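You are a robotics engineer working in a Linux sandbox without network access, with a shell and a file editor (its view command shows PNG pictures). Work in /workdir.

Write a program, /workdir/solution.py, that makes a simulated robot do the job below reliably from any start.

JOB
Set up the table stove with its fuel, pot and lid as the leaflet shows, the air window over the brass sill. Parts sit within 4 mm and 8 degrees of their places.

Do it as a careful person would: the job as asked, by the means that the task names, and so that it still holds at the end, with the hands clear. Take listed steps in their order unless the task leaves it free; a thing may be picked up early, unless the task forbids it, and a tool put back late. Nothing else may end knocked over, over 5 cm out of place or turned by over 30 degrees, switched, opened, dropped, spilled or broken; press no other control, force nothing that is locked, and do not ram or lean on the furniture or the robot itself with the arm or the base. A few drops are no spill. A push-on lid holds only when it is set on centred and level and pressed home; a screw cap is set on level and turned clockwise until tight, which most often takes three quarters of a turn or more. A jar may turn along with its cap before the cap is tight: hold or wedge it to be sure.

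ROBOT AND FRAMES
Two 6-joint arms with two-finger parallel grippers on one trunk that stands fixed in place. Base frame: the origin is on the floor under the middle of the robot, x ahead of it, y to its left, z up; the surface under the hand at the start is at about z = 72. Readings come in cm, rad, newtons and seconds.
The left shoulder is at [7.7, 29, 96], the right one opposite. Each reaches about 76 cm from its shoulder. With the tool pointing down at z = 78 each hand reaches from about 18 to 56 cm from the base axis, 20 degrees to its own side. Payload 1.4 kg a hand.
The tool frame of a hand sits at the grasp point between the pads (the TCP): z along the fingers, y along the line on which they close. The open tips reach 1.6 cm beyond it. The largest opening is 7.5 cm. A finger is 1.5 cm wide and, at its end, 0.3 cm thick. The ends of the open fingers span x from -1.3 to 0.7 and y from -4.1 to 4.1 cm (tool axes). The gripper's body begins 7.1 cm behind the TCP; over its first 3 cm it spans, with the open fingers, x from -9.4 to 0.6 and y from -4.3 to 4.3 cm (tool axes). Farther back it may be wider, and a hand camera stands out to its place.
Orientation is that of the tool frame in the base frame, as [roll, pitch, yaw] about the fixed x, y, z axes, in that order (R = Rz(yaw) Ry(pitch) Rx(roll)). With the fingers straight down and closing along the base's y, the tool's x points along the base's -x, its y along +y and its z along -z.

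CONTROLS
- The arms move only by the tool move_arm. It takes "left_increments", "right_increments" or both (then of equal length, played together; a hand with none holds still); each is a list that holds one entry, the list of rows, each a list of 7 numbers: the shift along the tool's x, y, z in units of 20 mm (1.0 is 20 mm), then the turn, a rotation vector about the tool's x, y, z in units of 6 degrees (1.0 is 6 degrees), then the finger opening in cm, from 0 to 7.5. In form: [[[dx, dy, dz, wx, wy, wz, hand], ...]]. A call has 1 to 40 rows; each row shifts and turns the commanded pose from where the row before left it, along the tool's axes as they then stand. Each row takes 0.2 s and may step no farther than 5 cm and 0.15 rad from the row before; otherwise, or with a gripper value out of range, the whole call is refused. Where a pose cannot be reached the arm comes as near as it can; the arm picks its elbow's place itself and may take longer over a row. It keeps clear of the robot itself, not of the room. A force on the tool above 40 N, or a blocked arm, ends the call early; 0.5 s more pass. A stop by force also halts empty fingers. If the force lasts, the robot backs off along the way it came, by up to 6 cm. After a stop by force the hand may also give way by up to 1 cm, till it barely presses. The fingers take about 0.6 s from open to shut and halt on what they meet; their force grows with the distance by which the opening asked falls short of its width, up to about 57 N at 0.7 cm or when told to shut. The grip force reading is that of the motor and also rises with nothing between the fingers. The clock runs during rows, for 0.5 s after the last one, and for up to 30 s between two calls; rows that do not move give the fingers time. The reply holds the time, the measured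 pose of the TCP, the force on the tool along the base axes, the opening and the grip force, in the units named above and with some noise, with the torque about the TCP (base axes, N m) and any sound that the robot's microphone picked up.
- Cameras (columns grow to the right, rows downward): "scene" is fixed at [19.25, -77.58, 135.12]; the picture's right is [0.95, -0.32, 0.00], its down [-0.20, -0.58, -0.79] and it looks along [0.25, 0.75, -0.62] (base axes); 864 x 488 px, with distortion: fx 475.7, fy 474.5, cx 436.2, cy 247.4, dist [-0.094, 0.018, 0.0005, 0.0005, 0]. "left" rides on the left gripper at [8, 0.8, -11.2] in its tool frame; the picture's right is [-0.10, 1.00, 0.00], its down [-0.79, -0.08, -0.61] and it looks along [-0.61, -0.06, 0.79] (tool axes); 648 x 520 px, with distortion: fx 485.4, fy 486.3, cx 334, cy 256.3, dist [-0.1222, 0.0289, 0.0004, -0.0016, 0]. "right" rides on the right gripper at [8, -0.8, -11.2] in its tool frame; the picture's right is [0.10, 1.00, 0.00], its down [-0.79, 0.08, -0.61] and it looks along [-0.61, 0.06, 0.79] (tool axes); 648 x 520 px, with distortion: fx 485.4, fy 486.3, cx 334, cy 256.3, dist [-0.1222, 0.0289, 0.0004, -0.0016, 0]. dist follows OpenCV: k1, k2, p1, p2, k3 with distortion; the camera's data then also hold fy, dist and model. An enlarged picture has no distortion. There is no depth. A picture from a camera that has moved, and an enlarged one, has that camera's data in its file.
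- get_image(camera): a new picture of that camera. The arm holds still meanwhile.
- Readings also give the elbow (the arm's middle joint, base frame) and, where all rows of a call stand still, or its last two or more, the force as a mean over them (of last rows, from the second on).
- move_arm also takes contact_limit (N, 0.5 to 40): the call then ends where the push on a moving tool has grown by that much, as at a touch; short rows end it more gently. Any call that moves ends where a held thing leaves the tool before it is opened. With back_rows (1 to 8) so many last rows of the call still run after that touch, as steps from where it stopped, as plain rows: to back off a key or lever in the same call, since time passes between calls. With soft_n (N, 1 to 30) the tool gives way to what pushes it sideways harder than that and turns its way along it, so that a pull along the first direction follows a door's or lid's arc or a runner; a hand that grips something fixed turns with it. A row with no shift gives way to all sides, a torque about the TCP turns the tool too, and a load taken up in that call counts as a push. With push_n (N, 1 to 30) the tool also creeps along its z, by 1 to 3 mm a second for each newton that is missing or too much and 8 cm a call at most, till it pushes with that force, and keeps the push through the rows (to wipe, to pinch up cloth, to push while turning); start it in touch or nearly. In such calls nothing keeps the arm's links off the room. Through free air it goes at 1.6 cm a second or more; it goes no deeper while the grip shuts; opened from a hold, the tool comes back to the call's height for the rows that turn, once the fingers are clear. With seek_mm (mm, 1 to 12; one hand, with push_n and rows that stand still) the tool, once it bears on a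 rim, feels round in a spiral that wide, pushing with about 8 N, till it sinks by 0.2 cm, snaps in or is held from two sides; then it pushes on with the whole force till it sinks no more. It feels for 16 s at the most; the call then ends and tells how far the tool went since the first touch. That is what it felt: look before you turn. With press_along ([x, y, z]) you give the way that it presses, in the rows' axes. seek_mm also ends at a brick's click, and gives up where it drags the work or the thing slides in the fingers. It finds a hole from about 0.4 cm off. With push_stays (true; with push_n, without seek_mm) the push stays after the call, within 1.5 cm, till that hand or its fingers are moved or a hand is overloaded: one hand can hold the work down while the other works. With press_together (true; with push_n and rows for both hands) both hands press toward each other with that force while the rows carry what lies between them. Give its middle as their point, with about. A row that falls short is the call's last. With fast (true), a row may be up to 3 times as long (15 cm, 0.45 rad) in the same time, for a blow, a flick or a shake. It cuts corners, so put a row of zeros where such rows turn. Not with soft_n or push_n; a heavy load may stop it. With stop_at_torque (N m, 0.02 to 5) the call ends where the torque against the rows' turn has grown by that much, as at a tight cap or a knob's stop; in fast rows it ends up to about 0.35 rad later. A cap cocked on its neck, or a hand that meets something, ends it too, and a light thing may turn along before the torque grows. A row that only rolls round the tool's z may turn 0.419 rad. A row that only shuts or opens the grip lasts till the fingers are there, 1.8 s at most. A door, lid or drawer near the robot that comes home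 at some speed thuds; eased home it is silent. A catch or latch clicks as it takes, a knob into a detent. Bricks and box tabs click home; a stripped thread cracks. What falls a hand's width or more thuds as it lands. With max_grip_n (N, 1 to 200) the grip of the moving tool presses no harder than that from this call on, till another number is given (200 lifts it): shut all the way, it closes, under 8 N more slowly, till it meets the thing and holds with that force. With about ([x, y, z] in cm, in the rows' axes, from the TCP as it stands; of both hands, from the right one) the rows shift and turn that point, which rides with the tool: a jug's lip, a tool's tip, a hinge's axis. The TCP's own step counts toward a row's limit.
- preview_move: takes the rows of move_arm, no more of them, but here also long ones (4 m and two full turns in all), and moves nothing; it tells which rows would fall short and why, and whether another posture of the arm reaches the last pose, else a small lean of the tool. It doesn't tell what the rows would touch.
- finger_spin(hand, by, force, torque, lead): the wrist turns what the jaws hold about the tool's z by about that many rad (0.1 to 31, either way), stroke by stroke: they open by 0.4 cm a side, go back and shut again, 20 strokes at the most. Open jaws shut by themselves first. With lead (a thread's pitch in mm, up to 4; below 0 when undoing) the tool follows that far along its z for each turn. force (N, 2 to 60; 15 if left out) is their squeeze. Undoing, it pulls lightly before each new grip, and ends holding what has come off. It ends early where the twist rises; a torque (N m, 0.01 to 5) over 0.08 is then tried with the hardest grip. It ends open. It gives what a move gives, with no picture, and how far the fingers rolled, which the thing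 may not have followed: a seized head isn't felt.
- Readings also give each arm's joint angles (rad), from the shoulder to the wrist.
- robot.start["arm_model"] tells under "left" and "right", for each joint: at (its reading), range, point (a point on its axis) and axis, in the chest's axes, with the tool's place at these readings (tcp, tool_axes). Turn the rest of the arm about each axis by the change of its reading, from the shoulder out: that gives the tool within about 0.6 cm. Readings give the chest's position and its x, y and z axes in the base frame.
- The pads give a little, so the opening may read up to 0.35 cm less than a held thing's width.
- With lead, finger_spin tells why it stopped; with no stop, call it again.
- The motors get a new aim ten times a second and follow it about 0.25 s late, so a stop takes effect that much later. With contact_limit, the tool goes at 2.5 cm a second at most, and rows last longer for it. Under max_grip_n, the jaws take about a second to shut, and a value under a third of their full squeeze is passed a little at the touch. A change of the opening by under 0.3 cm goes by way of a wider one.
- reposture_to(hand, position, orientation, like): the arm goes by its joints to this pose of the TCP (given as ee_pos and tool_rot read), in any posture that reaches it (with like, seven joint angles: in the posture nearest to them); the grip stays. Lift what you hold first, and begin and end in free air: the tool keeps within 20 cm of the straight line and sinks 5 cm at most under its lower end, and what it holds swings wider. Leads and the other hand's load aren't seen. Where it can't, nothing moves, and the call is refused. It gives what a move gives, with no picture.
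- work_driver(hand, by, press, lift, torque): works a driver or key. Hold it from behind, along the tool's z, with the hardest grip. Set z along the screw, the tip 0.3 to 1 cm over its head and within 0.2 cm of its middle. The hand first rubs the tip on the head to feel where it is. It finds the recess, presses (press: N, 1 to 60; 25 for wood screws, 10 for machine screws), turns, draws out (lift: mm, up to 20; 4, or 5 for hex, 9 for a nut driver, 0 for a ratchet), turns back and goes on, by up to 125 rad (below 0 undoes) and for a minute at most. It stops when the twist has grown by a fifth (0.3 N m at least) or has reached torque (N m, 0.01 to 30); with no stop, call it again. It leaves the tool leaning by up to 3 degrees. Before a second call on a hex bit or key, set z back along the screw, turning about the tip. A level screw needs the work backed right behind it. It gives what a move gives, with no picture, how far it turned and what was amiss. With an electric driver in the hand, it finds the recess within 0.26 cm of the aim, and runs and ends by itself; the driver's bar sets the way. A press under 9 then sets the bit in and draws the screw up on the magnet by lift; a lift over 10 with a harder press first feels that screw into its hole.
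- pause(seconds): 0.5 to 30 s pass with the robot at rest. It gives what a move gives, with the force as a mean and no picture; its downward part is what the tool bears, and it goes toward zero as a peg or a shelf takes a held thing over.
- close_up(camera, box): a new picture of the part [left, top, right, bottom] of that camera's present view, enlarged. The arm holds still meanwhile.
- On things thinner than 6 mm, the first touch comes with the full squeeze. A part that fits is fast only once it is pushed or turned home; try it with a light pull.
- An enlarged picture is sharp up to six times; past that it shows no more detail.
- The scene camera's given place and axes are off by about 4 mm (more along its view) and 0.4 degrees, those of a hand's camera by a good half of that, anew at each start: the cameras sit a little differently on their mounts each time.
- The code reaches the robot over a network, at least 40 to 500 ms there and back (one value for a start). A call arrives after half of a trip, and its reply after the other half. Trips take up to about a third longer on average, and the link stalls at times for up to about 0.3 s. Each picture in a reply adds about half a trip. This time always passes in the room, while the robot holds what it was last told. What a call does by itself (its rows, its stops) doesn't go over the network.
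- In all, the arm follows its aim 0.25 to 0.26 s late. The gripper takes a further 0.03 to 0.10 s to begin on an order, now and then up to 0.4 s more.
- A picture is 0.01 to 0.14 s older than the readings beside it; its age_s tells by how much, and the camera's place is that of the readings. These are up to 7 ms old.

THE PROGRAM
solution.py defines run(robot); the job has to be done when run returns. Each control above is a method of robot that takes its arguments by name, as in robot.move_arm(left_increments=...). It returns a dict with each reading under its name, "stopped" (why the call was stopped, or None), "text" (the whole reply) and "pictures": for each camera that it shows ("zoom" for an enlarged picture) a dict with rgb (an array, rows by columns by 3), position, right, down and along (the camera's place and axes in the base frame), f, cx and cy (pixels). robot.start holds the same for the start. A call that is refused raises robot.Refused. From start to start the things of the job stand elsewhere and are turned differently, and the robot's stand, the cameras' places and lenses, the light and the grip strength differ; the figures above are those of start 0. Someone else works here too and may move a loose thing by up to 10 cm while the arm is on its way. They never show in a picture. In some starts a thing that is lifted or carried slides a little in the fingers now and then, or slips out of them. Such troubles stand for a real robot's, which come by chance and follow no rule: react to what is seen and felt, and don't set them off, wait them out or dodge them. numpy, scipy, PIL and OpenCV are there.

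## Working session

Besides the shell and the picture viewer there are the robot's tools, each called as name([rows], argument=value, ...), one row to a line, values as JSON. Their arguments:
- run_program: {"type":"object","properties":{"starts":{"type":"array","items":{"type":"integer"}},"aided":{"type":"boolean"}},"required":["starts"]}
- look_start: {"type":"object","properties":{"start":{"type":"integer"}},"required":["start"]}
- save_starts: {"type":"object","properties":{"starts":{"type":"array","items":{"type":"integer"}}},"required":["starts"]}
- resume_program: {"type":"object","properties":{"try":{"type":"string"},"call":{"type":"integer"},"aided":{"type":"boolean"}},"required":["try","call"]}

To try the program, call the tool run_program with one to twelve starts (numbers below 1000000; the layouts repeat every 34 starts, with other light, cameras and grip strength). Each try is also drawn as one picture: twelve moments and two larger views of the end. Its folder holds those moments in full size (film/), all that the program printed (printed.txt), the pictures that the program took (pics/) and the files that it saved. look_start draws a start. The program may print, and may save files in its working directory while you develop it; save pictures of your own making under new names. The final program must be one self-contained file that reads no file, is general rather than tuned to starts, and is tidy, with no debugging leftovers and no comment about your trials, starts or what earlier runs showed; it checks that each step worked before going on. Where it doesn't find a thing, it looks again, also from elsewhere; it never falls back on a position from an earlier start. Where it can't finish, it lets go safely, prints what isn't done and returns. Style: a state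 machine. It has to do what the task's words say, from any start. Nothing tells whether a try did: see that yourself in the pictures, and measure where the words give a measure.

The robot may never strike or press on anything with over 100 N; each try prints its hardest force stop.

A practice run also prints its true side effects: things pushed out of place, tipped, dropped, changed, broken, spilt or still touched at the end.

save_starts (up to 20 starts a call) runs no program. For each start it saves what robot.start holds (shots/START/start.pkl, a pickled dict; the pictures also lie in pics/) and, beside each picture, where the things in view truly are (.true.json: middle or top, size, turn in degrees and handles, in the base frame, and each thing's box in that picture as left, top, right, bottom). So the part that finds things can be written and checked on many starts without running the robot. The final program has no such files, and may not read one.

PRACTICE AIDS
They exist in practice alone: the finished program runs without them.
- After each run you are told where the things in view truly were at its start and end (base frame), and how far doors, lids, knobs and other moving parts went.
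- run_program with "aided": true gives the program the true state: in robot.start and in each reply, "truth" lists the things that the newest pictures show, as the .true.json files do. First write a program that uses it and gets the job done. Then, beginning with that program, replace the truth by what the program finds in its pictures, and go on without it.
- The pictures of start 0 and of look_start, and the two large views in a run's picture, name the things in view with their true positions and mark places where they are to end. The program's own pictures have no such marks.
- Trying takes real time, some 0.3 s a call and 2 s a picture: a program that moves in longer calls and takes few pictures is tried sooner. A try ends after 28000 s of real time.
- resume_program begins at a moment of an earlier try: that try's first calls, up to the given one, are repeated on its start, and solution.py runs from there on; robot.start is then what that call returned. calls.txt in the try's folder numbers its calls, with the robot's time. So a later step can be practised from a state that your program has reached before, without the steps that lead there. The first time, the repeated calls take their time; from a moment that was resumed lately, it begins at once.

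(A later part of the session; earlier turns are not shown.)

```bash
cd /workdir; ls runs | tail; wc -l dev/src/*; grep -n "WEIGH" runs/014_start1/log.txt | head -40; grep -n "Trouble" runs/014_start*/log.txt | cut -c1-200 | head -80
```

```text
007_start1
007_start3
008_start1
008_start3
009_start1
010_start1
011_start1
011_start4
014_start1
014_start4
   17 dev/src/0_head.py
  166 dev/src/a_kin.py
  197 dev/src/b_shape.py
  176 dev/src/c_view.py
  150 dev/src/d_arm.py
  136 dev/src/e_parts.py
  148 dev/src/f_belief.py
  233 dev/src/g_eyes.py
  267 dev/src/h_plan.py
   83 dev/src/i_hands.py
  312 dev/src/j_job.py
 1885 total
23:  WEIGH pan right sag mrad [-0.5, -9.9, -1.2, -8.4, -4.2, 3.0] torque/N [0.0, -0.555, -0.335, -0.095, 0.007, 0.001] band [ 8. 34. 20. 20. 17. 16.] F [ 0.95  0.4  -1.25]
46:  WEIGH none right sag mrad [0.2, 0.7, -6.9, 3.5, -0.8, 0.5] torque/N [0.0, -0.527, -0.327, -0.085, -0.019, 0.001] band [ 8. 35.  8. 23. 20. 16.] F [-0.5   0.15 -0.3 ]
59:  WEIGH cup left sag mrad [-1.0, -8.5, -0.8, -6.2, -3.9, -2.0] torque/N [0.0, -0.275, -0.224, -0.047, -0.058, -0.0] band [ 7. 19. 18. 20. 23. 13.] F [ 0.5  -0.3  -1.45]
84:  WEIGH none left sag mrad [0.6, -8.4, 6.7, -1.5, 0.8, 1.5] torque/N [0.0, -0.58, -0.359, -0.108, -0.009, -0.001] band [ 6. 35. 17. 21. 18. 13.] F [-0.45  0.15 -0.4 ]
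97:  WEIGH tablet left sag mrad [-2.0, -12.7, 10.9, -9.6, -1.6, -0.4] torque/N [0.0, -0.454, -0.296, -0.097, -0.045, 0.001] band [ 5. 30. 19. 20. 20. 11.] F [-0.25  0.4  -0.9 ]
124:  WEIGH none left sag mrad [3.5, -17.5, 17.8, -7.9, 5.0, 5.5] torque/N [0.0, -0.584, -0.373, -0.124, 0.005, 0.001] band [ 6. 38. 14. 22. 19. 14.] F [ 0.85  0.15 -0.35]
137:  WEIGH stove left sag mrad [-0.5, -33.2, -0.2, -41.2, -13.1, 13.8] torque/N [0.0, -0.476, -0.329, -0.113, -0.049, 0.034] band [ 7. 32. 19. 23. 20. 12.] F [-0.5  0.3 -3.5]
166:  WEIGH none left sag mrad [1.6, -8.7, 13.9, -4.1, -1.8, 2.0] torque/N [0.0, -0.577, -0.383, -0.132, 0.002, 0.034] band [ 7. 34.  9. 23. 21. 13.] F [ 2.05 -0.35  0.5 ]
179:  WEIGH trivet right sag mrad [-1.2, -9.1, -7.2, -3.1, -10.2, -1.1] torque/N [0.0, -0.353, -0.234, -0.048, -0.045, 0.001] band [ 8. 27. 16. 24. 20. 17.] F [ 0.35  0.65 -2.35]
206:  WEIGH none right sag mrad [-1.5, 0.5, -12.0, 5.8, -4.6, -2.6] torque/N [0.0, -0.524, -0.338, -0.086, -0.018, 0.0] band [ 8. 34. 10. 23. 19. 15.] F [-2.25 -0.7  -0.9 ]
219:  WEIGH pot right sag mrad [-0.0, -16.0, -30.3, -4.8, -23.0, 2.5] torque/N [0.0, -0.46, -0.284, -0.058, -0.072, 0.029] band [ 7. 36. 19. 25. 18. 16.] F [ 0.35 -0.2  -3.7 ]
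244:  WEIGH none right sag mrad [-1.9, 14.4, -32.3, 18.6, 0.9, -6.1] torque/N [0.0, -0.521, -0.346, -0.095, -0.053, 0.031] band [ 7. 32. 18. 23. 17. 17.] F [ 0.55  0.2  -0.45]
257:  WEIGH lid right sag mrad [-3.9, -3.8, -17.5, 20.4, 0.6, -12.0] torque/N [0.0, -0.283, -0.186, 0.0, -0.069, -0.001] band [ 7. 23. 17. 20. 18. 19.] F [ 0.35 -0.1  -0.9 ]
317:  WEIGH none right sag mrad [-0.4, -1.6, -13.1, 15.6, 5.8, -4.3] torque/N [0.0, -0.404, -0.305, -0.106, -0.018, -0.0] band [ 7. 22. 17. 21. 18. 17.] F [ 0.15  0.25 -0.7 ]
334:  WEIGH lid right sag mrad [-1.8, -13.9, -18.3, 5.2, -0.1, -7.0] torque/N [0.0, -0.397, -0.3, -0.167, -0.03, 0.0] band [ 6. 24. 16. 25. 18. 17.] F [ 0.1   0.3  -1.55]
404:  WEIGH none right sag mrad [-4.7, 9.9, -33.4, 29.9, -2.7, 3.0] torque/N [0.0, -0.602, -0.405, -0.184, -0.008, 0.0] band [ 8. 29. 25. 21. 19. 16.] F [ 0.5   0.55 -0.8 ]
417:  WEIGH lid right sag mrad [-4.3, -2.4, -30.2, 2.8, -1.6, 0.6] torque/N [0.0, -0.608, -0.408, -0.186, -0.01, -0.0] band [ 7. 31. 24. 21. 15. 18.] F [ 0.65  0.2  -1.  ]
469:  WEIGH none right sag mrad [-6.1, 1.5, -8.6, -3.2, -4.0, -11.2] torque/N [0.0, -0.563, -0.383, -0.164, -0.041, 0.0] band [ 7. 30. 20. 20. 19. 16.] F [-0.6  -0.05 -0.55]
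492:  WEIGH lid right sag mrad [-4.2, -6.7, -15.5, -18.2, -2.8, -10.9] torque/N [0.0, -0.565, -0.357, -0.137, -0.027, 0.002] band [ 6. 37. 14. 24. 16. 14.] F [ 0.    0.4  -0.85]
569:  WEIGH none right sag mrad [-5.9, -6.2, 9.1, -15.7, -5.7, -9.9] torque/N [0.0, -0.515, -0.349, -0.142, -0.009, 0.001] band [ 8. 30. 14. 26. 21. 15.] F [ 0.8   1.55 -0.25]
589:  WEIGH lid right sag mrad [-3.9, -11.1, -1.5, -26.5, -3.4, -12.5] torque/N [0.0, -0.509, -0.326, -0.125, -0.008, 0.001] band [ 8. 31. 20. 20. 20. 17.] F [-0.15  0.15 -1.85]
668:  WEIGH none right sag mrad [-4.5, -8.7, 0.8, -9.4, -0.8, -11.0] torque/N [0.0, -0.51, -0.334, -0.127, -0.007, 0.001] band [ 7. 32. 20. 18. 19. 16.] F [ 0.  -0.1 -0.6]
685:  WEIGH lid right sag mrad [-5.4, -16.6, -2.6, -24.2, -2.1, -14.6] torque/N [0.0, -0.507, -0.339, -0.151, -0.011, 0.0] band [ 6. 32. 17. 24. 17. 18.] F [ 0.05  0.3  -2.15]
791:  WEIGH none right sag mrad [1.3, -16.8, 16.9, -27.2, 6.0, -11.2] torque/N [0.0, -0.567, -0.359, -0.128, 0.04, -0.002] band [ 6. 35. 14. 22. 17. 16.] F [-0.35 -0.05 -0.35]
811:  WEIGH lid right sag mrad [-0.5, -22.4, 17.1, -44.6, 12.7, -9.7] torque/N [0.0, -0.56, -0.354, -0.138, 0.046, -0.0] band [ 5. 35. 17. 22. 16. 17.] F [-0.05  0.6  -1.25]
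877:  WEIGH none right sag mrad [-0.4, -15.6, 19.4, -24.9, -1.2, -6.2] torque/N [0.0, -0.572, -0.38, -0.161, -0.035, 0.002] band [ 8. 33. 17. 22. 18. 16.] F [ 0.25 -0.1  -0.35]
892:  WEIGH lid right sag mrad [-0.5, -21.5, 9.7, -35.8, -3.5, -9.6] torque/N [0.0, -0.571, -0.371, -0.152, -0.04, 0.0] band [ 7. 38. 13. 23. 15. 14.] F [-0.5 -0.6 -1.8]
969:  WEIGH none right sag mrad [-3.4, -18.0, 26.9, -28.8, -6.2, -7.1] torque/N [0.0, -0.574, -0.38, -0.151, -0.039, -0.0] band [ 8. 35. 15. 22. 18. 16.] F [ 0.4   0.2  -0.85]
989:  WEIGH lid right sag mrad [-3.8, -22.5, 13.9, -40.7, -12.0, -9.1] torque/N [0.0, -0.566, -0.366, -0.154, -0.035, 0.0] band [ 7. 38. 11. 26. 18. 14.] F [ 0.5  -0.05 -1.25]
1072:  WEIGH none right sag mrad [1.8, -10.4, 10.6, 2.5, -2.2, 7.4] torque/N [0.0, -0.575, -0.382, -0.154, 0.046, -0.002] band [ 8. 33. 19. 23. 16. 17.] F [ 0.05  0.15 -0.15]
```

```bash
cd /workdir; cat dev/src/j_job.py
```

```text
# --------------------------------------------------------------------------------------
# The job, as a state machine
# --------------------------------------------------------------------------------------

MOST_PICKS, MOST_CARRIES, MOST_INSERTIONS, MOST_TROUBLES = 10, 2, 5, 30
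SEARCH_SPOTS = [(42, 20), (42, -22), (55, 0), (32, 0), (55, 25), (55, -28), (30, 28), (30, -32), (45, 38), (45, -45)]


class State(Enum):
    SURVEY = auto()
    FIND = auto()
    PLAN = auto()
    REACH = auto()
    GRASP = auto()
    LIFT = auto()
    CARRY = auto()
    ALIGN = auto()
    LOWER = auto()
    RELEASE = auto()
    CHECK = auto()
    RECOVER = auto()
    RETIRE = auto()
    DONE = auto()


class Job:
    def __init__(self, robot):
        self.robot = robot
        self.arms = {side: Arm(robot, side) for side in ("left", "right")}
        self.belief = Belief(self.arms, robot.start["pictures"])
        self.eyes = Eyes(robot, self.belief)
        self.planner = Planner(self.belief)
        self.hands = Hands(self.belief, self.planner)
        self.todo, self.plan, self.shunned = list(ORDER), None, []
        self.picks = self.carries = self.insertions = self.troubles = 0
        self.watcher = None

    def run(self):
        state = State.SURVEY
        while state is not State.DONE:
            try:
                state = getattr(self, "on_" + state.name.lower())()
            except (Setback, Interrupted, self.robot.Refused) as trouble:
                print(f"Trouble in {state.name}: {trouble}")
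                self.troubles += 1
                if state is State.GRASP or state is State.REACH:
                    self.shunned.append((self.side, self.plan.grip))
                state = State.DONE if state is State.RETIRE else State.RECOVER if self.troubles < MOST_TROUBLES else State.RETIRE
        print("Not done: " + ", ".join(self.todo) if self.todo else "The stove is set up.")

    # What is in hand

    @property
    def name(self):
        return self.todo[0]

    @property
    def part(self):
        return PARTS[self.name]

    @property
    def side(self):
        return self.plan.side

    @property
    def arm(self):
        return self.arms[self.side]

    def gripping_pose(self):
        return self.belief.pose(self.name) @ self.plan.grip

    def goal(self):
        """Where the part is to go, by the latest look at its support."""
        if not self.plan.final:
            return self.plan.goal
        yaw, seats = yaw_of(self.plan.goal), self.planner.seats(self.name)
        if self.part.seat.yaws == ANY_YAW:
            return upright(*seats[0, :3, 3], yaw)
        return min(seats, key=lambda seat: abs(wrap(yaw_of(seat) - yaw)))

    def placing_pose(self, rise=0.0):
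        return shift(Z * rise) @ self.goal() @ inverse(self.belief.links[self.name])

    def entry(self):
        """The height over its goal at which the part first meets something."""
        return self.part.seat.entry - self.part.seat.rest if self.plan.final or self.name == "lid" else 0.0

    def offsets(self, goal):
        """How far the points of the part's guiding edge lie from where they are at `goal`."""
        edge = ring(self.part.seat.guide, 0)
        actual = self.belief.pose(self.name)
        if self.part.seat.yaws == ANY_YAW or self.name == "lid":
            goal = upright(*goal[:3, 3], yaw_of(actual))
        return apply(actual, edge) - apply(goal, edge)

    def has_moved(self, start):
        step = difference(start, self.belief.pose(self.name))
        return length(step[:3]) > 1.5 or length(step[3:]) > 15 * DEG

    def still_holds(self):
        return self.arm.width > max(self.part.hold.width - 0.6, 0.08)

    # Looking

    def search(self, wanted, witnesses=1):
        """Looks from one place after another until all the wanted things are known."""
        free = [side for side in self.arms if not self.belief.held_by(side)]
        for attempt in range(2 * len(SEARCH_SPOTS)):
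            doubtful = [name for name in wanted if not self.eyes.knows(name, witnesses)]
            if not doubtful:
                break
            name = doubtful[attempt % len(doubtful)]
            if name in self.belief.links and (name not in self.eyes.missing or attempt < 2):
                spot = self.belief.pose(name)[:2, 3]
            else:
                spot = np.array(SEARCH_SPOTS[attempt % len(SEARCH_SPOTS)])
            side = "left" if spot[1] + (10, -10)[attempt % 2] > 0 else "right"
            side = side if side in free else free[0]
            self.hands.park(other_side(side))
            bearing = np.arctan2(*(spot - self.arms[side].kin.origin[:2])[::-1]) + (0, 0.8, -0.8)[attempt % 3]
            if self.hands.face(side, ring(7, TABLE + 2) + np.r_[spot, 0], 36, 55 * DEG, bearing=bearing):
                self.eyes.look(side)
            if attempt % 5 == 1:
                self.eyes.look("scene")
        return all(self.eyes.knows(name) for name in wanted)

    def post_watcher(self, place):
        """Has the free hand's camera watch the part at this pose from the side."""
        points = apply(place, rings((self.part.shape.radius, 0), (self.part.seat.guide, -1), (0, 1)))
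        side, posture = other_side(self.side), self.arm.kin.solve(place @ self.plan.grip)
        self.watcher = side if self.hands.face(side, points, 33, 38 * DEG, other_goal=posture) else "scene"

    def watch(self, focus):
        """Looks with the working hand and with the watcher, and returns what either has seen."""
        seen = self.eyes.look(self.side, focus)
        if self.watcher:
            seen |= self.eyes.look(self.watcher, focus, zoom=True)
        return seen

    def watch_seat(self):
        seen = self.watch([self.name, *self.planner.stack()])
        if self.name not in seen:
            raise Setback(f"the {self.name} is not seen in the hand")
        if not seen & self.planner.stack():
            raise Setback("the base is not where it was")

    # The states

    def on_survey(self):
        pictures = self.robot.start["pictures"]
        for side in self.arms:
            self.eyes.calibrate(side, pictures[side])
        for camera in (*self.arms, "scene"):
            self.eyes.study(camera, pictures[camera])
        for side, arm in self.arms.items():
            arm.tune()
            arm.travel([arm.kin.solve(PARKED[side])], 3.5)
        for camera in ("scene", *self.arms):
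            self.eyes.look(camera)
        self.search(["base", *ORDER], witnesses=2)
        self.planner.note_table()
        return State.FIND

    def on_find(self):
        if not self.todo or self.picks >= MOST_PICKS:
            return State.RETIRE
        self.search([name for name in self.todo[1:] if name in self.eyes.missing])
        return State.PLAN if self.search(["base", self.name]) else State.RETIRE

    def on_plan(self):
        self.picks, self.carries, self.watcher = self.picks + 1, 0, None
        self.plan = self.planner.plan(self.name, self.shunned)
        if self.plan is None:
            raise Setback(f"no grip takes the {self.name} to its place")
        return State.REACH

    def on_reach(self):
        self.hands.park(other_side(self.side))
        self.arm.grip(self.part.hold.width + 2 * FINGER_ROOM)
        tool, start = self.gripping_pose(), self.belief.pose(self.name)
        height = max(HIGH + TABLE - tool[2, 3] + 1.6, 6)
        backs = [-min(height, height / max(-tool[2, 2], 0.1)) * share * tool[:3, 2] * [1, 1, 0] for share in (1, 0.5, 0)]
        self.hands.go_to(self.side, [shift(back + Z * rise) @ tool for rise in (height, 6) for back in backs])
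        if lean_of(tool) < 132 * DEG:
            self.post_watcher(start)
        if self.name not in self.watch([self.name]):
            self.eyes.missing.add(self.name)
            return State.FIND
        return State.FIND if self.has_moved(start) else State.GRASP

    def on_grasp(self):
        hold, start = self.part.hold, self.belief.pose(self.name)
        run_up = self.part.shape.height - hold.tip + 1.5
        self.hands.go_to(self.side, [shift(Z * run_up) @ self.gripping_pose()])
        for attempt in range(5):
            if self.name not in self.watch([self.name]) or self.has_moved(start):
                return State.RECOVER
            miss = self.belief.pose(self.side)[:3, 3] - self.gripping_pose()[:3, 3]
            if np.all(np.abs(miss) < np.array([0.25, 0.25, 0.15]) * (1 + 0.25 * attempt)):
                break
            self.hands.come_down(self.side, self.gripping_pose(), RUN_UP if attempt else run_up)
        else:
            raise Setback(f"the fingers do not get round the {self.name}")
        self.arm.grip(0, hold.force)
        if not -0.6 < self.arm.width - hold.width < 0.35:
            raise Setback(f"the fingers closed to {self.arm.width} cm on the {self.name}")
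        return State.LIFT

    def on_lift(self):
        stacked = self.belief.parents[self.name] is not None
        self.belief.hand_over(self.name, self.side, IN_HAND)
        self.arm.weight = self.part.hold.weight
        self.arm.weight_at = apply(self.belief.links[self.name], self.part.shape.middle)
        self.hands.rise(self.side, 2.0 + stacked * (self.part.seat.entry - self.part.seat.rest))
        if self.name not in self.watch([self.name]):
            raise Setback(f"the {self.name} did not come along")
        return State.CARRY

    def on_carry(self):
        self.carries, self.insertions = self.carries + 1, 0
        if self.watcher in self.arms:
            self.hands.park(self.watcher)
        top = max(self.belief.pose(name)[2, 3] + PARTS[name].shape.height for name in self.planner.stack())
        clear = top - self.goal()[2, 3] + 2.0 if self.entry() else 3.0
        self.hands.go_to(self.side, [self.placing_pose(clear)])
        self.post_watcher(shift(Z * self.entry()) @ self.goal())
        self.watch_seat()
        if clear > self.entry() + 3.5:
            self.hands.go_to(self.side, [self.placing_pose(self.entry() + HOVER + RUN_UP)])
        return State.ALIGN

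    def on_align(self):
        self.insertions += 1
        if self.insertions > MOST_INSERTIONS:
            raise Setback(f"the {self.name} does not go in")
        hover = self.entry() + HOVER
        self.hands.come_down(self.side, self.placing_pose(hover), lead_in=LEAD_IN)
        self.watch_seat()
        for attempt in range(8):
            self.hands.come_down(self.side, self.placing_pose(hover), lead_in=LEAD_IN, relax=False)
            offsets = self.offsets(shift(Z * hover) @ self.goal())
            if length(offsets[:, :2]).max() < 0.08 + 0.015 * attempt and np.abs(offsets[:, 2]).max() < 0.3:
                break
        return State.LOWER

    def on_lower(self):
        tool, entry = self.placing_pose(), self.entry()
        height = entry + HOVER
        if entry > 1.4:
            self.hands.sink(self.side, tool, height, entry - 0.8)
            height = entry - 0.8
        if self.offsets(self.goal())[:, 2].mean() < height + 0.45:
            self.hands.sink(self.side, tool, height, -0.25)
        self.arm.relax()
        self.watch_seat()
        offsets = self.offsets(self.goal())
        if not entry or offsets[:, 2].max() < 0.35 and length(offsets[:, :2]).max() < 0.35:
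            return State.RELEASE
        self.hands.rise(self.side, max(entry + HOVER - offsets[:, 2].min(), 0.5) + 0.5)
        return State.ALIGN

    def on_release(self):
        support = self.part.seat.support if self.entry() else None
        self.arm.weight = 0.0
        self.arm.relax()
        self.belief.hand_over(self.name, support, SET_DOWN)
        self.arm.grip(self.part.hold.width + 1.5)
        self.hands.rise(self.side, self.part.shape.height - self.part.hold.tip + 3.0)
        return State.CHECK

    def on_check(self):
        seen = self.watch([self.name])
        if self.name not in seen:
            self.eyes.missing.add(self.name)
        elif self.plan.final:
            offsets, turned = self.offsets(self.goal()), wrap(yaw_of(self.belief.pose(self.name)) - yaw_of(self.goal()))
            if (length(offsets[:, :2].mean(axis=0)) < 0.28 and offsets[:, 2].max() < 0.3
                    and (self.part.seat.yaws == ANY_YAW or abs(turned) < 5 * DEG)):
                self.todo, self.picks, self.shunned = self.todo[1:], 0, []
        return State.FIND

    def on_recover(self):
        """Backs off. A part that is still in hand gets another try, and after that is set down on the table."""
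        holding = self.plan and self.belief.held_by(self.side)
        if holding and not self.still_holds():
            self.arm.weight, holding = 0.0, False
            self.belief.attach(self.name, None, upright(*self.belief.pose(self.name)[:2, 3], TABLE, 0), ANYWHERE)
            self.eyes.missing.add(self.name)
        if self.plan and not holding:
            self.arm.grip(self.part.hold.width + 2 * FINGER_ROOM)
        for side, arm in self.arms.items():
            if not arm.tuned or self.plan and side == self.side:
                self.hands.rise(side, 4 if holding else 7)
            if not arm.tuned:
                arm.tune()
        if not holding:
            return State.FIND
        if self.carries >= MOST_CARRIES or not self.search(["base"]):
            self.shunned.append((self.side, self.plan.grip))
            self.plan = self.planner.set_aside(self.name, self.side, self.carries)
        return State.CARRY

    def on_retire(self):
        for side in self.arms:
            self.hands.park(side)
        return State.DONE


def run(robot):
    Job(robot).run()
```

```bash
cd /workdir; sed -n 245,345p runs/014_start1/log.txt | cut -c1-260
```

```text
FIND ['lid'] call 245 t=538 real=882
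PLAN ['lid'] call 245 t=538 real=882
  plan right cost 3.72 final False tilt 35 goal [54.46 -4.79 86.82]
REACH ['lid'] call 245 t=538 real=883
   look 249 right f485 ba0.58/0.4 st0.62/0.2 li0.70/0.6  
GRASP ['lid'] call 249 t=552 real=896
   look 251 right f485 ba0.58/0.4 li0.66/0.7  
   down miss [-0.18  0.12 -0.15]
   look 253 right f485 ba0.57/0.3 li0.67/0.9  
  width 1.37
LIFT ['lid'] call 254 t=562 real=909
   look 256 right f485 ba0.49/0.3 li0.65/0.8   rel [-17.12 -26.66   1.15] true [-17.2 -26.5   1.2] tilt 0.2/0
  WEIGH lid right sag mrad [-3.9, -3.8, -17.5, 20.4, 0.6, -12.0] torque/N [0.0, -0.283, -0.186, 0.0, -0.069, -0.001] band [ 7. 23. 17. 20. 18. 19.] F [ 0.35 -0.1  -0.9 ]
  grip err [-0.08 -0.01  0.19  0.01  0.    0.  ]
CARRY ['lid'] call 260 t=573 real=925
   look 263 right f485 li0.66/0.8   rel [-0.23 -0.1  16.94] true [-0.3 -0.1 16.9] tilt 0.0/1
   look 264 left f872 po0.62/0.6 li0.50/0.9   rel [-0.24 -0.24 16.85] true [-0.3 -0.1 16.9] tilt 0.5/1
ALIGN ['lid'] call 264 t=588 real=946
   down miss [-0.19  0.19  0.08]
   look 266 right f485 li0.68/0.8   rel [-0.3   0.06 15.8 ] true [-0.4  0.2 15.8] tilt 0.3/0
   look 267 left f874 po0.64/0.5 li0.55/0.9   rel [-0.34  0.05 15.74] true [-0.4  0.2 15.8] tilt 0.1/0
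   down miss [-0.09  0.14 -0.  ]
   offs mean [-0.09  0.16 -0.  ] max xy 0.18 z -0.03..0.03 trim [ -5.57   8.09 -13.37  10.32  -5.03  -9.2 ] F [0.3, 0.2, 0.6]
   down miss [-0.06 -0.02 -0.  ]
   offs mean [-0.06 -0.01  0.  ] max xy 0.06 z -0.03..0.03 trim [ -5.1    9.42 -15.74  11.74  -3.48  -9.68] F [-0.2, -0.4, 0.6]
LOWER ['lid'] call 269 t=601 real=967
   offs mean [-0.06 -0.01  1.33] max xy 0.06 z 1.30..1.36 trim [ -5.1    9.42 -15.74  11.74  -3.48  -9.68] F [-0.2, -0.4, 0.6]
   look 272 right f485 li0.66/0.8   rel [-0.01 -0.09 14.5 ] true [-0.1  0.  14.5] tilt 0.5/0
   look 273 left f874 li0.58/0.8   rel [-0.01 -0.1  14.47] true [-0.1  0.  14.5] tilt 0.4/0
  !! Setback the base is not where it was
RECOVER ['lid'] call 273 t=605 real=979
CARRY ['lid'] call 274 t=608 real=985
   look 278 right f485 li0.67/0.8   rel [-0.4  -0.28 16.59] true [-0.4 -0.1 16.7] tilt 0.5/1
   look 279 left f872 po0.62/0.6 li0.51/0.9   rel [-0.38 -0.3  16.61] true [-0.4 -0.1 16.7] tilt 0.5/1
ALIGN ['lid'] call 279 t=620 real=1003
   down miss [-0.14 -0.03  0.03]
   look 281 right f485 li0.67/0.8   rel [-0.27 -0.13 15.76] true [-0.4  0.1 15.8] tilt 0.5/0
   look 282 left f872 po0.64/0.5 li0.54/0.9   rel [-0.32 -0.07 15.72] true [-0.4  0.1 15.8] tilt 0.4/0
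   down miss [-0.15  0.16 -0.05]
   offs mean [-0.15  0.15 -0.05] max xy 0.21 z -0.08..-0.03 trim [ -2.62   8.95 -16.2   11.36  -1.91  -4.  ] F [-0.1, 0.4, 1.3]
   down miss [-0.12  0.06 -0.08]
   offs mean [-0.12  0.07 -0.08] max xy 0.14 z -0.10..-0.05 trim [ -3.04  10.24 -19.47  13.55  -1.37  -5.33] F [-0.4, -0.1, 1.0]
   down miss [-0.07  0.11 -0.  ]
   offs mean [-0.08  0.11 -0.  ] max xy 0.14 z -0.03..0.03 trim [ -3.37   8.98 -16.83  10.73   0.34  -4.78] F [-0.6, 0.3, 0.0]
   down miss [-0.03  0.02 -0.04]
   offs mean [-0.02  0.02 -0.04] max xy 0.03 z -0.05..-0.03 trim [ -3.76   9.73 -18.91  12.73  -0.64  -6.12] F [0.4, 0.0, 0.4]
LOWER ['lid'] call 286 t=642 real=1034
   offs mean [-0.02  0.02  1.29] max xy 0.03 z 1.28..1.30 trim [ -3.76   9.73 -18.91  12.73  -0.64  -6.12] F [0.4, 0.0, 0.4]
   look 289 right f485 li0.66/0.8   rel [-0.01 -0.08 14.43] true [ 0.   0.  14.5] tilt 0.3/0
   look 290 left f872 li0.57/0.8   rel [ 0.02 -0.1  14.43] true [ 0.   0.  14.5] tilt 0.2/0
  !! Setback the base is not where it was
RECOVER ['lid'] call 290 t=645 real=1046
CARRY ['lid'] call 291 t=649 real=1054
   look 295 right f485 po0.62/0.4 li0.63/0.8   rel [ -5.63 -25.09  16.75] true [ -5.8 -25.   16.8] tilt 0.9/1
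   look 296 left f582 po0.62/0.3 li0.55/0.2   rel [ -5.43 -25.62  16.86] true [ -5.8 -25.   16.8] tilt 0.7/1
ALIGN ['lid'] call 297 t=673 real=1094
   down miss [-0.23  0.35 -0.2 ]
   look 299 right f485 ba0.55/0.2 li0.66/0.7   rel [ -5.86 -24.25   0.77] true [ -6.1 -24.4   0.8] tilt 1.2/1
   look 300 left f676 po0.61/0.3 li0.52/0.9   rel [ -6.03 -24.42   0.77] true [ -6.1 -24.4   0.8] tilt 1.2/1
   down miss [-0.04  0.19 -0.1 ]
   offs mean [-0.03  0.2  -0.1 ] max xy 0.21 z -0.14..-0.07 trim [-5.58 -1.53 -9.23 11.05  3.26 -9.07] F [0.7, 0.9, 1.6]
   down miss [-0.03  0.06 -0.05]
   offs mean [-0.03  0.05 -0.05] max xy 0.06 z -0.06..-0.03 trim [-6.48 -1.82 -9.35 11.1   1.95 -9.67] F [0.8, 0.4, 1.6]
LOWER ['lid'] call 302 t=685 real=1117
   offs mean [-0.03  0.05  1.28] max xy 0.06 z 1.27..1.30 trim [-6.48 -1.82 -9.35 11.1   1.95 -9.67] F [0.8, 0.4, 1.6]
   look 305 right f485 ba0.54/0.2 li0.64/0.7   rel [ -5.64 -25.19  -0.41] true [ -5.7 -25.2  -0.4] tilt 0.6/0
   look 306 left f674 po0.62/0.3 li0.58/0.9   rel [ -5.6  -25.29  -0.48] true [ -5.7 -25.2  -0.4] tilt 0.3/0
   offs mean [ 0.1  -0.04 -0.05] max xy 0.10 z -0.08..-0.02 trim [-6.48 -1.82 -9.35 11.1   1.95 -9.67] F [-0.9, -0.8, 1.4]
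RELEASE ['lid'] call 306 t=689 real=1127
CHECK ['lid'] call 309 t=696 real=1132
   look 310 right f485 ba0.49/0.2 li0.72/0.6   rel [ -5.37 -25.15  -0.44] true [ -5.7 -25.2  -0.4] tilt 0.5/0
   look 311 left f1320 li0.53/1.0   rel [ -5.45 -25.18  -0.43] true [ -5.7 -25.2  -0.4] tilt 0.4/0
  WEIGH none right sag mrad [-0.4, -1.6, -13.1, 15.6, 5.8, -4.3] torque/N [0.0, -0.404, -0.305, -0.106, -0.018, -0.0] band [ 7. 22. 17. 21. 18. 17.] F [ 0.15  0.25 -0.7 ]
FIND ['lid'] call 315 t=705 real=1144
PLAN ['lid'] call 315 t=705 real=1144
  plan right cost 5.32 final True tilt 50 goal [54.61 -4.83 86.86]
REACH ['lid'] call 315 t=705 real=1144
   look 320 right f485 ba0.50/0.3 st0.57/0.3 po0.57/0.4 li0.68/0.6 le0.70/0.3   rel [ -5.37 -25.14  -0.5 ] true [ -5.7 -25.2  -0.4] tilt 0.2/0
   look 321 left f1308 li0.53/1.0   rel [ -5.38 -25.14  -0.5 ] true [ -5.7 -25.2  -0.4] tilt 0.1/0
GRASP ['lid'] call 321 t=724 real=1165
   look 323 right f485 ba0.54/0.2 li0.62/0.7   rel [ -5.45 -25.11  -0.49] true [ -5.7 -25.2  -0.4] tilt 0.2/0
   look 324 left f1318 li0.53/1.0   rel [ -5.44 -25.12  -0.49] true [ -5.7 -25.2  -0.4] tilt 0.2/0
   down miss [ 0.03  0.11 -0.12]
   look 326 right f485 ba0.54/0.3 li0.57/1.0   rel [ -5.53 -25.1   -0.48] true [ -5.7 -25.2  -0.4] tilt 0.2/0
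   look 327 left f1318 li0.56/0.8   rel [ -5.53 -25.1   -0.48] true [ -5.7 -25.2  -0.4] tilt 0.2/0
  width 1.37
LIFT ['lid'] call 328 t=736 real=1182
   look 330 right f485 li0.56/0.8   rel [ -5.91 -25.03   1.5 ] true [ -6.  -25.1   1.6] tilt 0.2/0
   look 331 left f1313 li0.50/0.9   rel [ -5.88 -25.04   1.51] true [ -6.  -25.1   1.6] tilt 0.1/0
  WEIGH lid right sag mrad [-1.8, -13.9, -18.3, 5.2, -0.1, -7.0] torque/N [0.0, -0.397, -0.3, -0.167, -0.03, 0.0] band [ 6. 24. 16. 25. 18. 17.] F [ 0.1   0.3  -1.55]
  grip err [-0.02  0.01  0.15 -0.   -0.   -0.  ]
CARRY ['lid'] call 335 t=748 real=1202
   look 340 right f485 po0.66/0.3 li0.48/0.8   rel [-0.05 -0.22 17.22] true [ 0.  -0.2 17.2] tilt 0.4/0
   look 341 left f776 po0.64/0.6 li0.49/0.9   rel [-0.06 -0.18 17.19] true [ 0.  -0.2 17.2] tilt 0.2/0
ALIGN ['lid'] call 341 t=770 real=1243
   down miss [-0.25  0.02 -0.54]
   look 343 right f485 po0.53/0.4 li0.48/0.8   rel [-0.4   0.07 15.25] true [-0.4  0.1 15.2] tilt 0.6/1
   look 344 left f774 po0.74/0.3 li0.53/0.8   rel [-0.41  0.09 15.23] true [-0.4  0.1 15.2] tilt 0.5/1
   down miss [-0.3   0.08 -0.47]
   offs mean [-0.36  0.08 -0.47] max xy 0.37 z -0.56..-0.37 trim [ -2.08   5.28 -20.94  15.55   1.13  -6.02] F [9.1, 2.2, -1.5]
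   down miss [-0.19 -0.01 -0.29]
```

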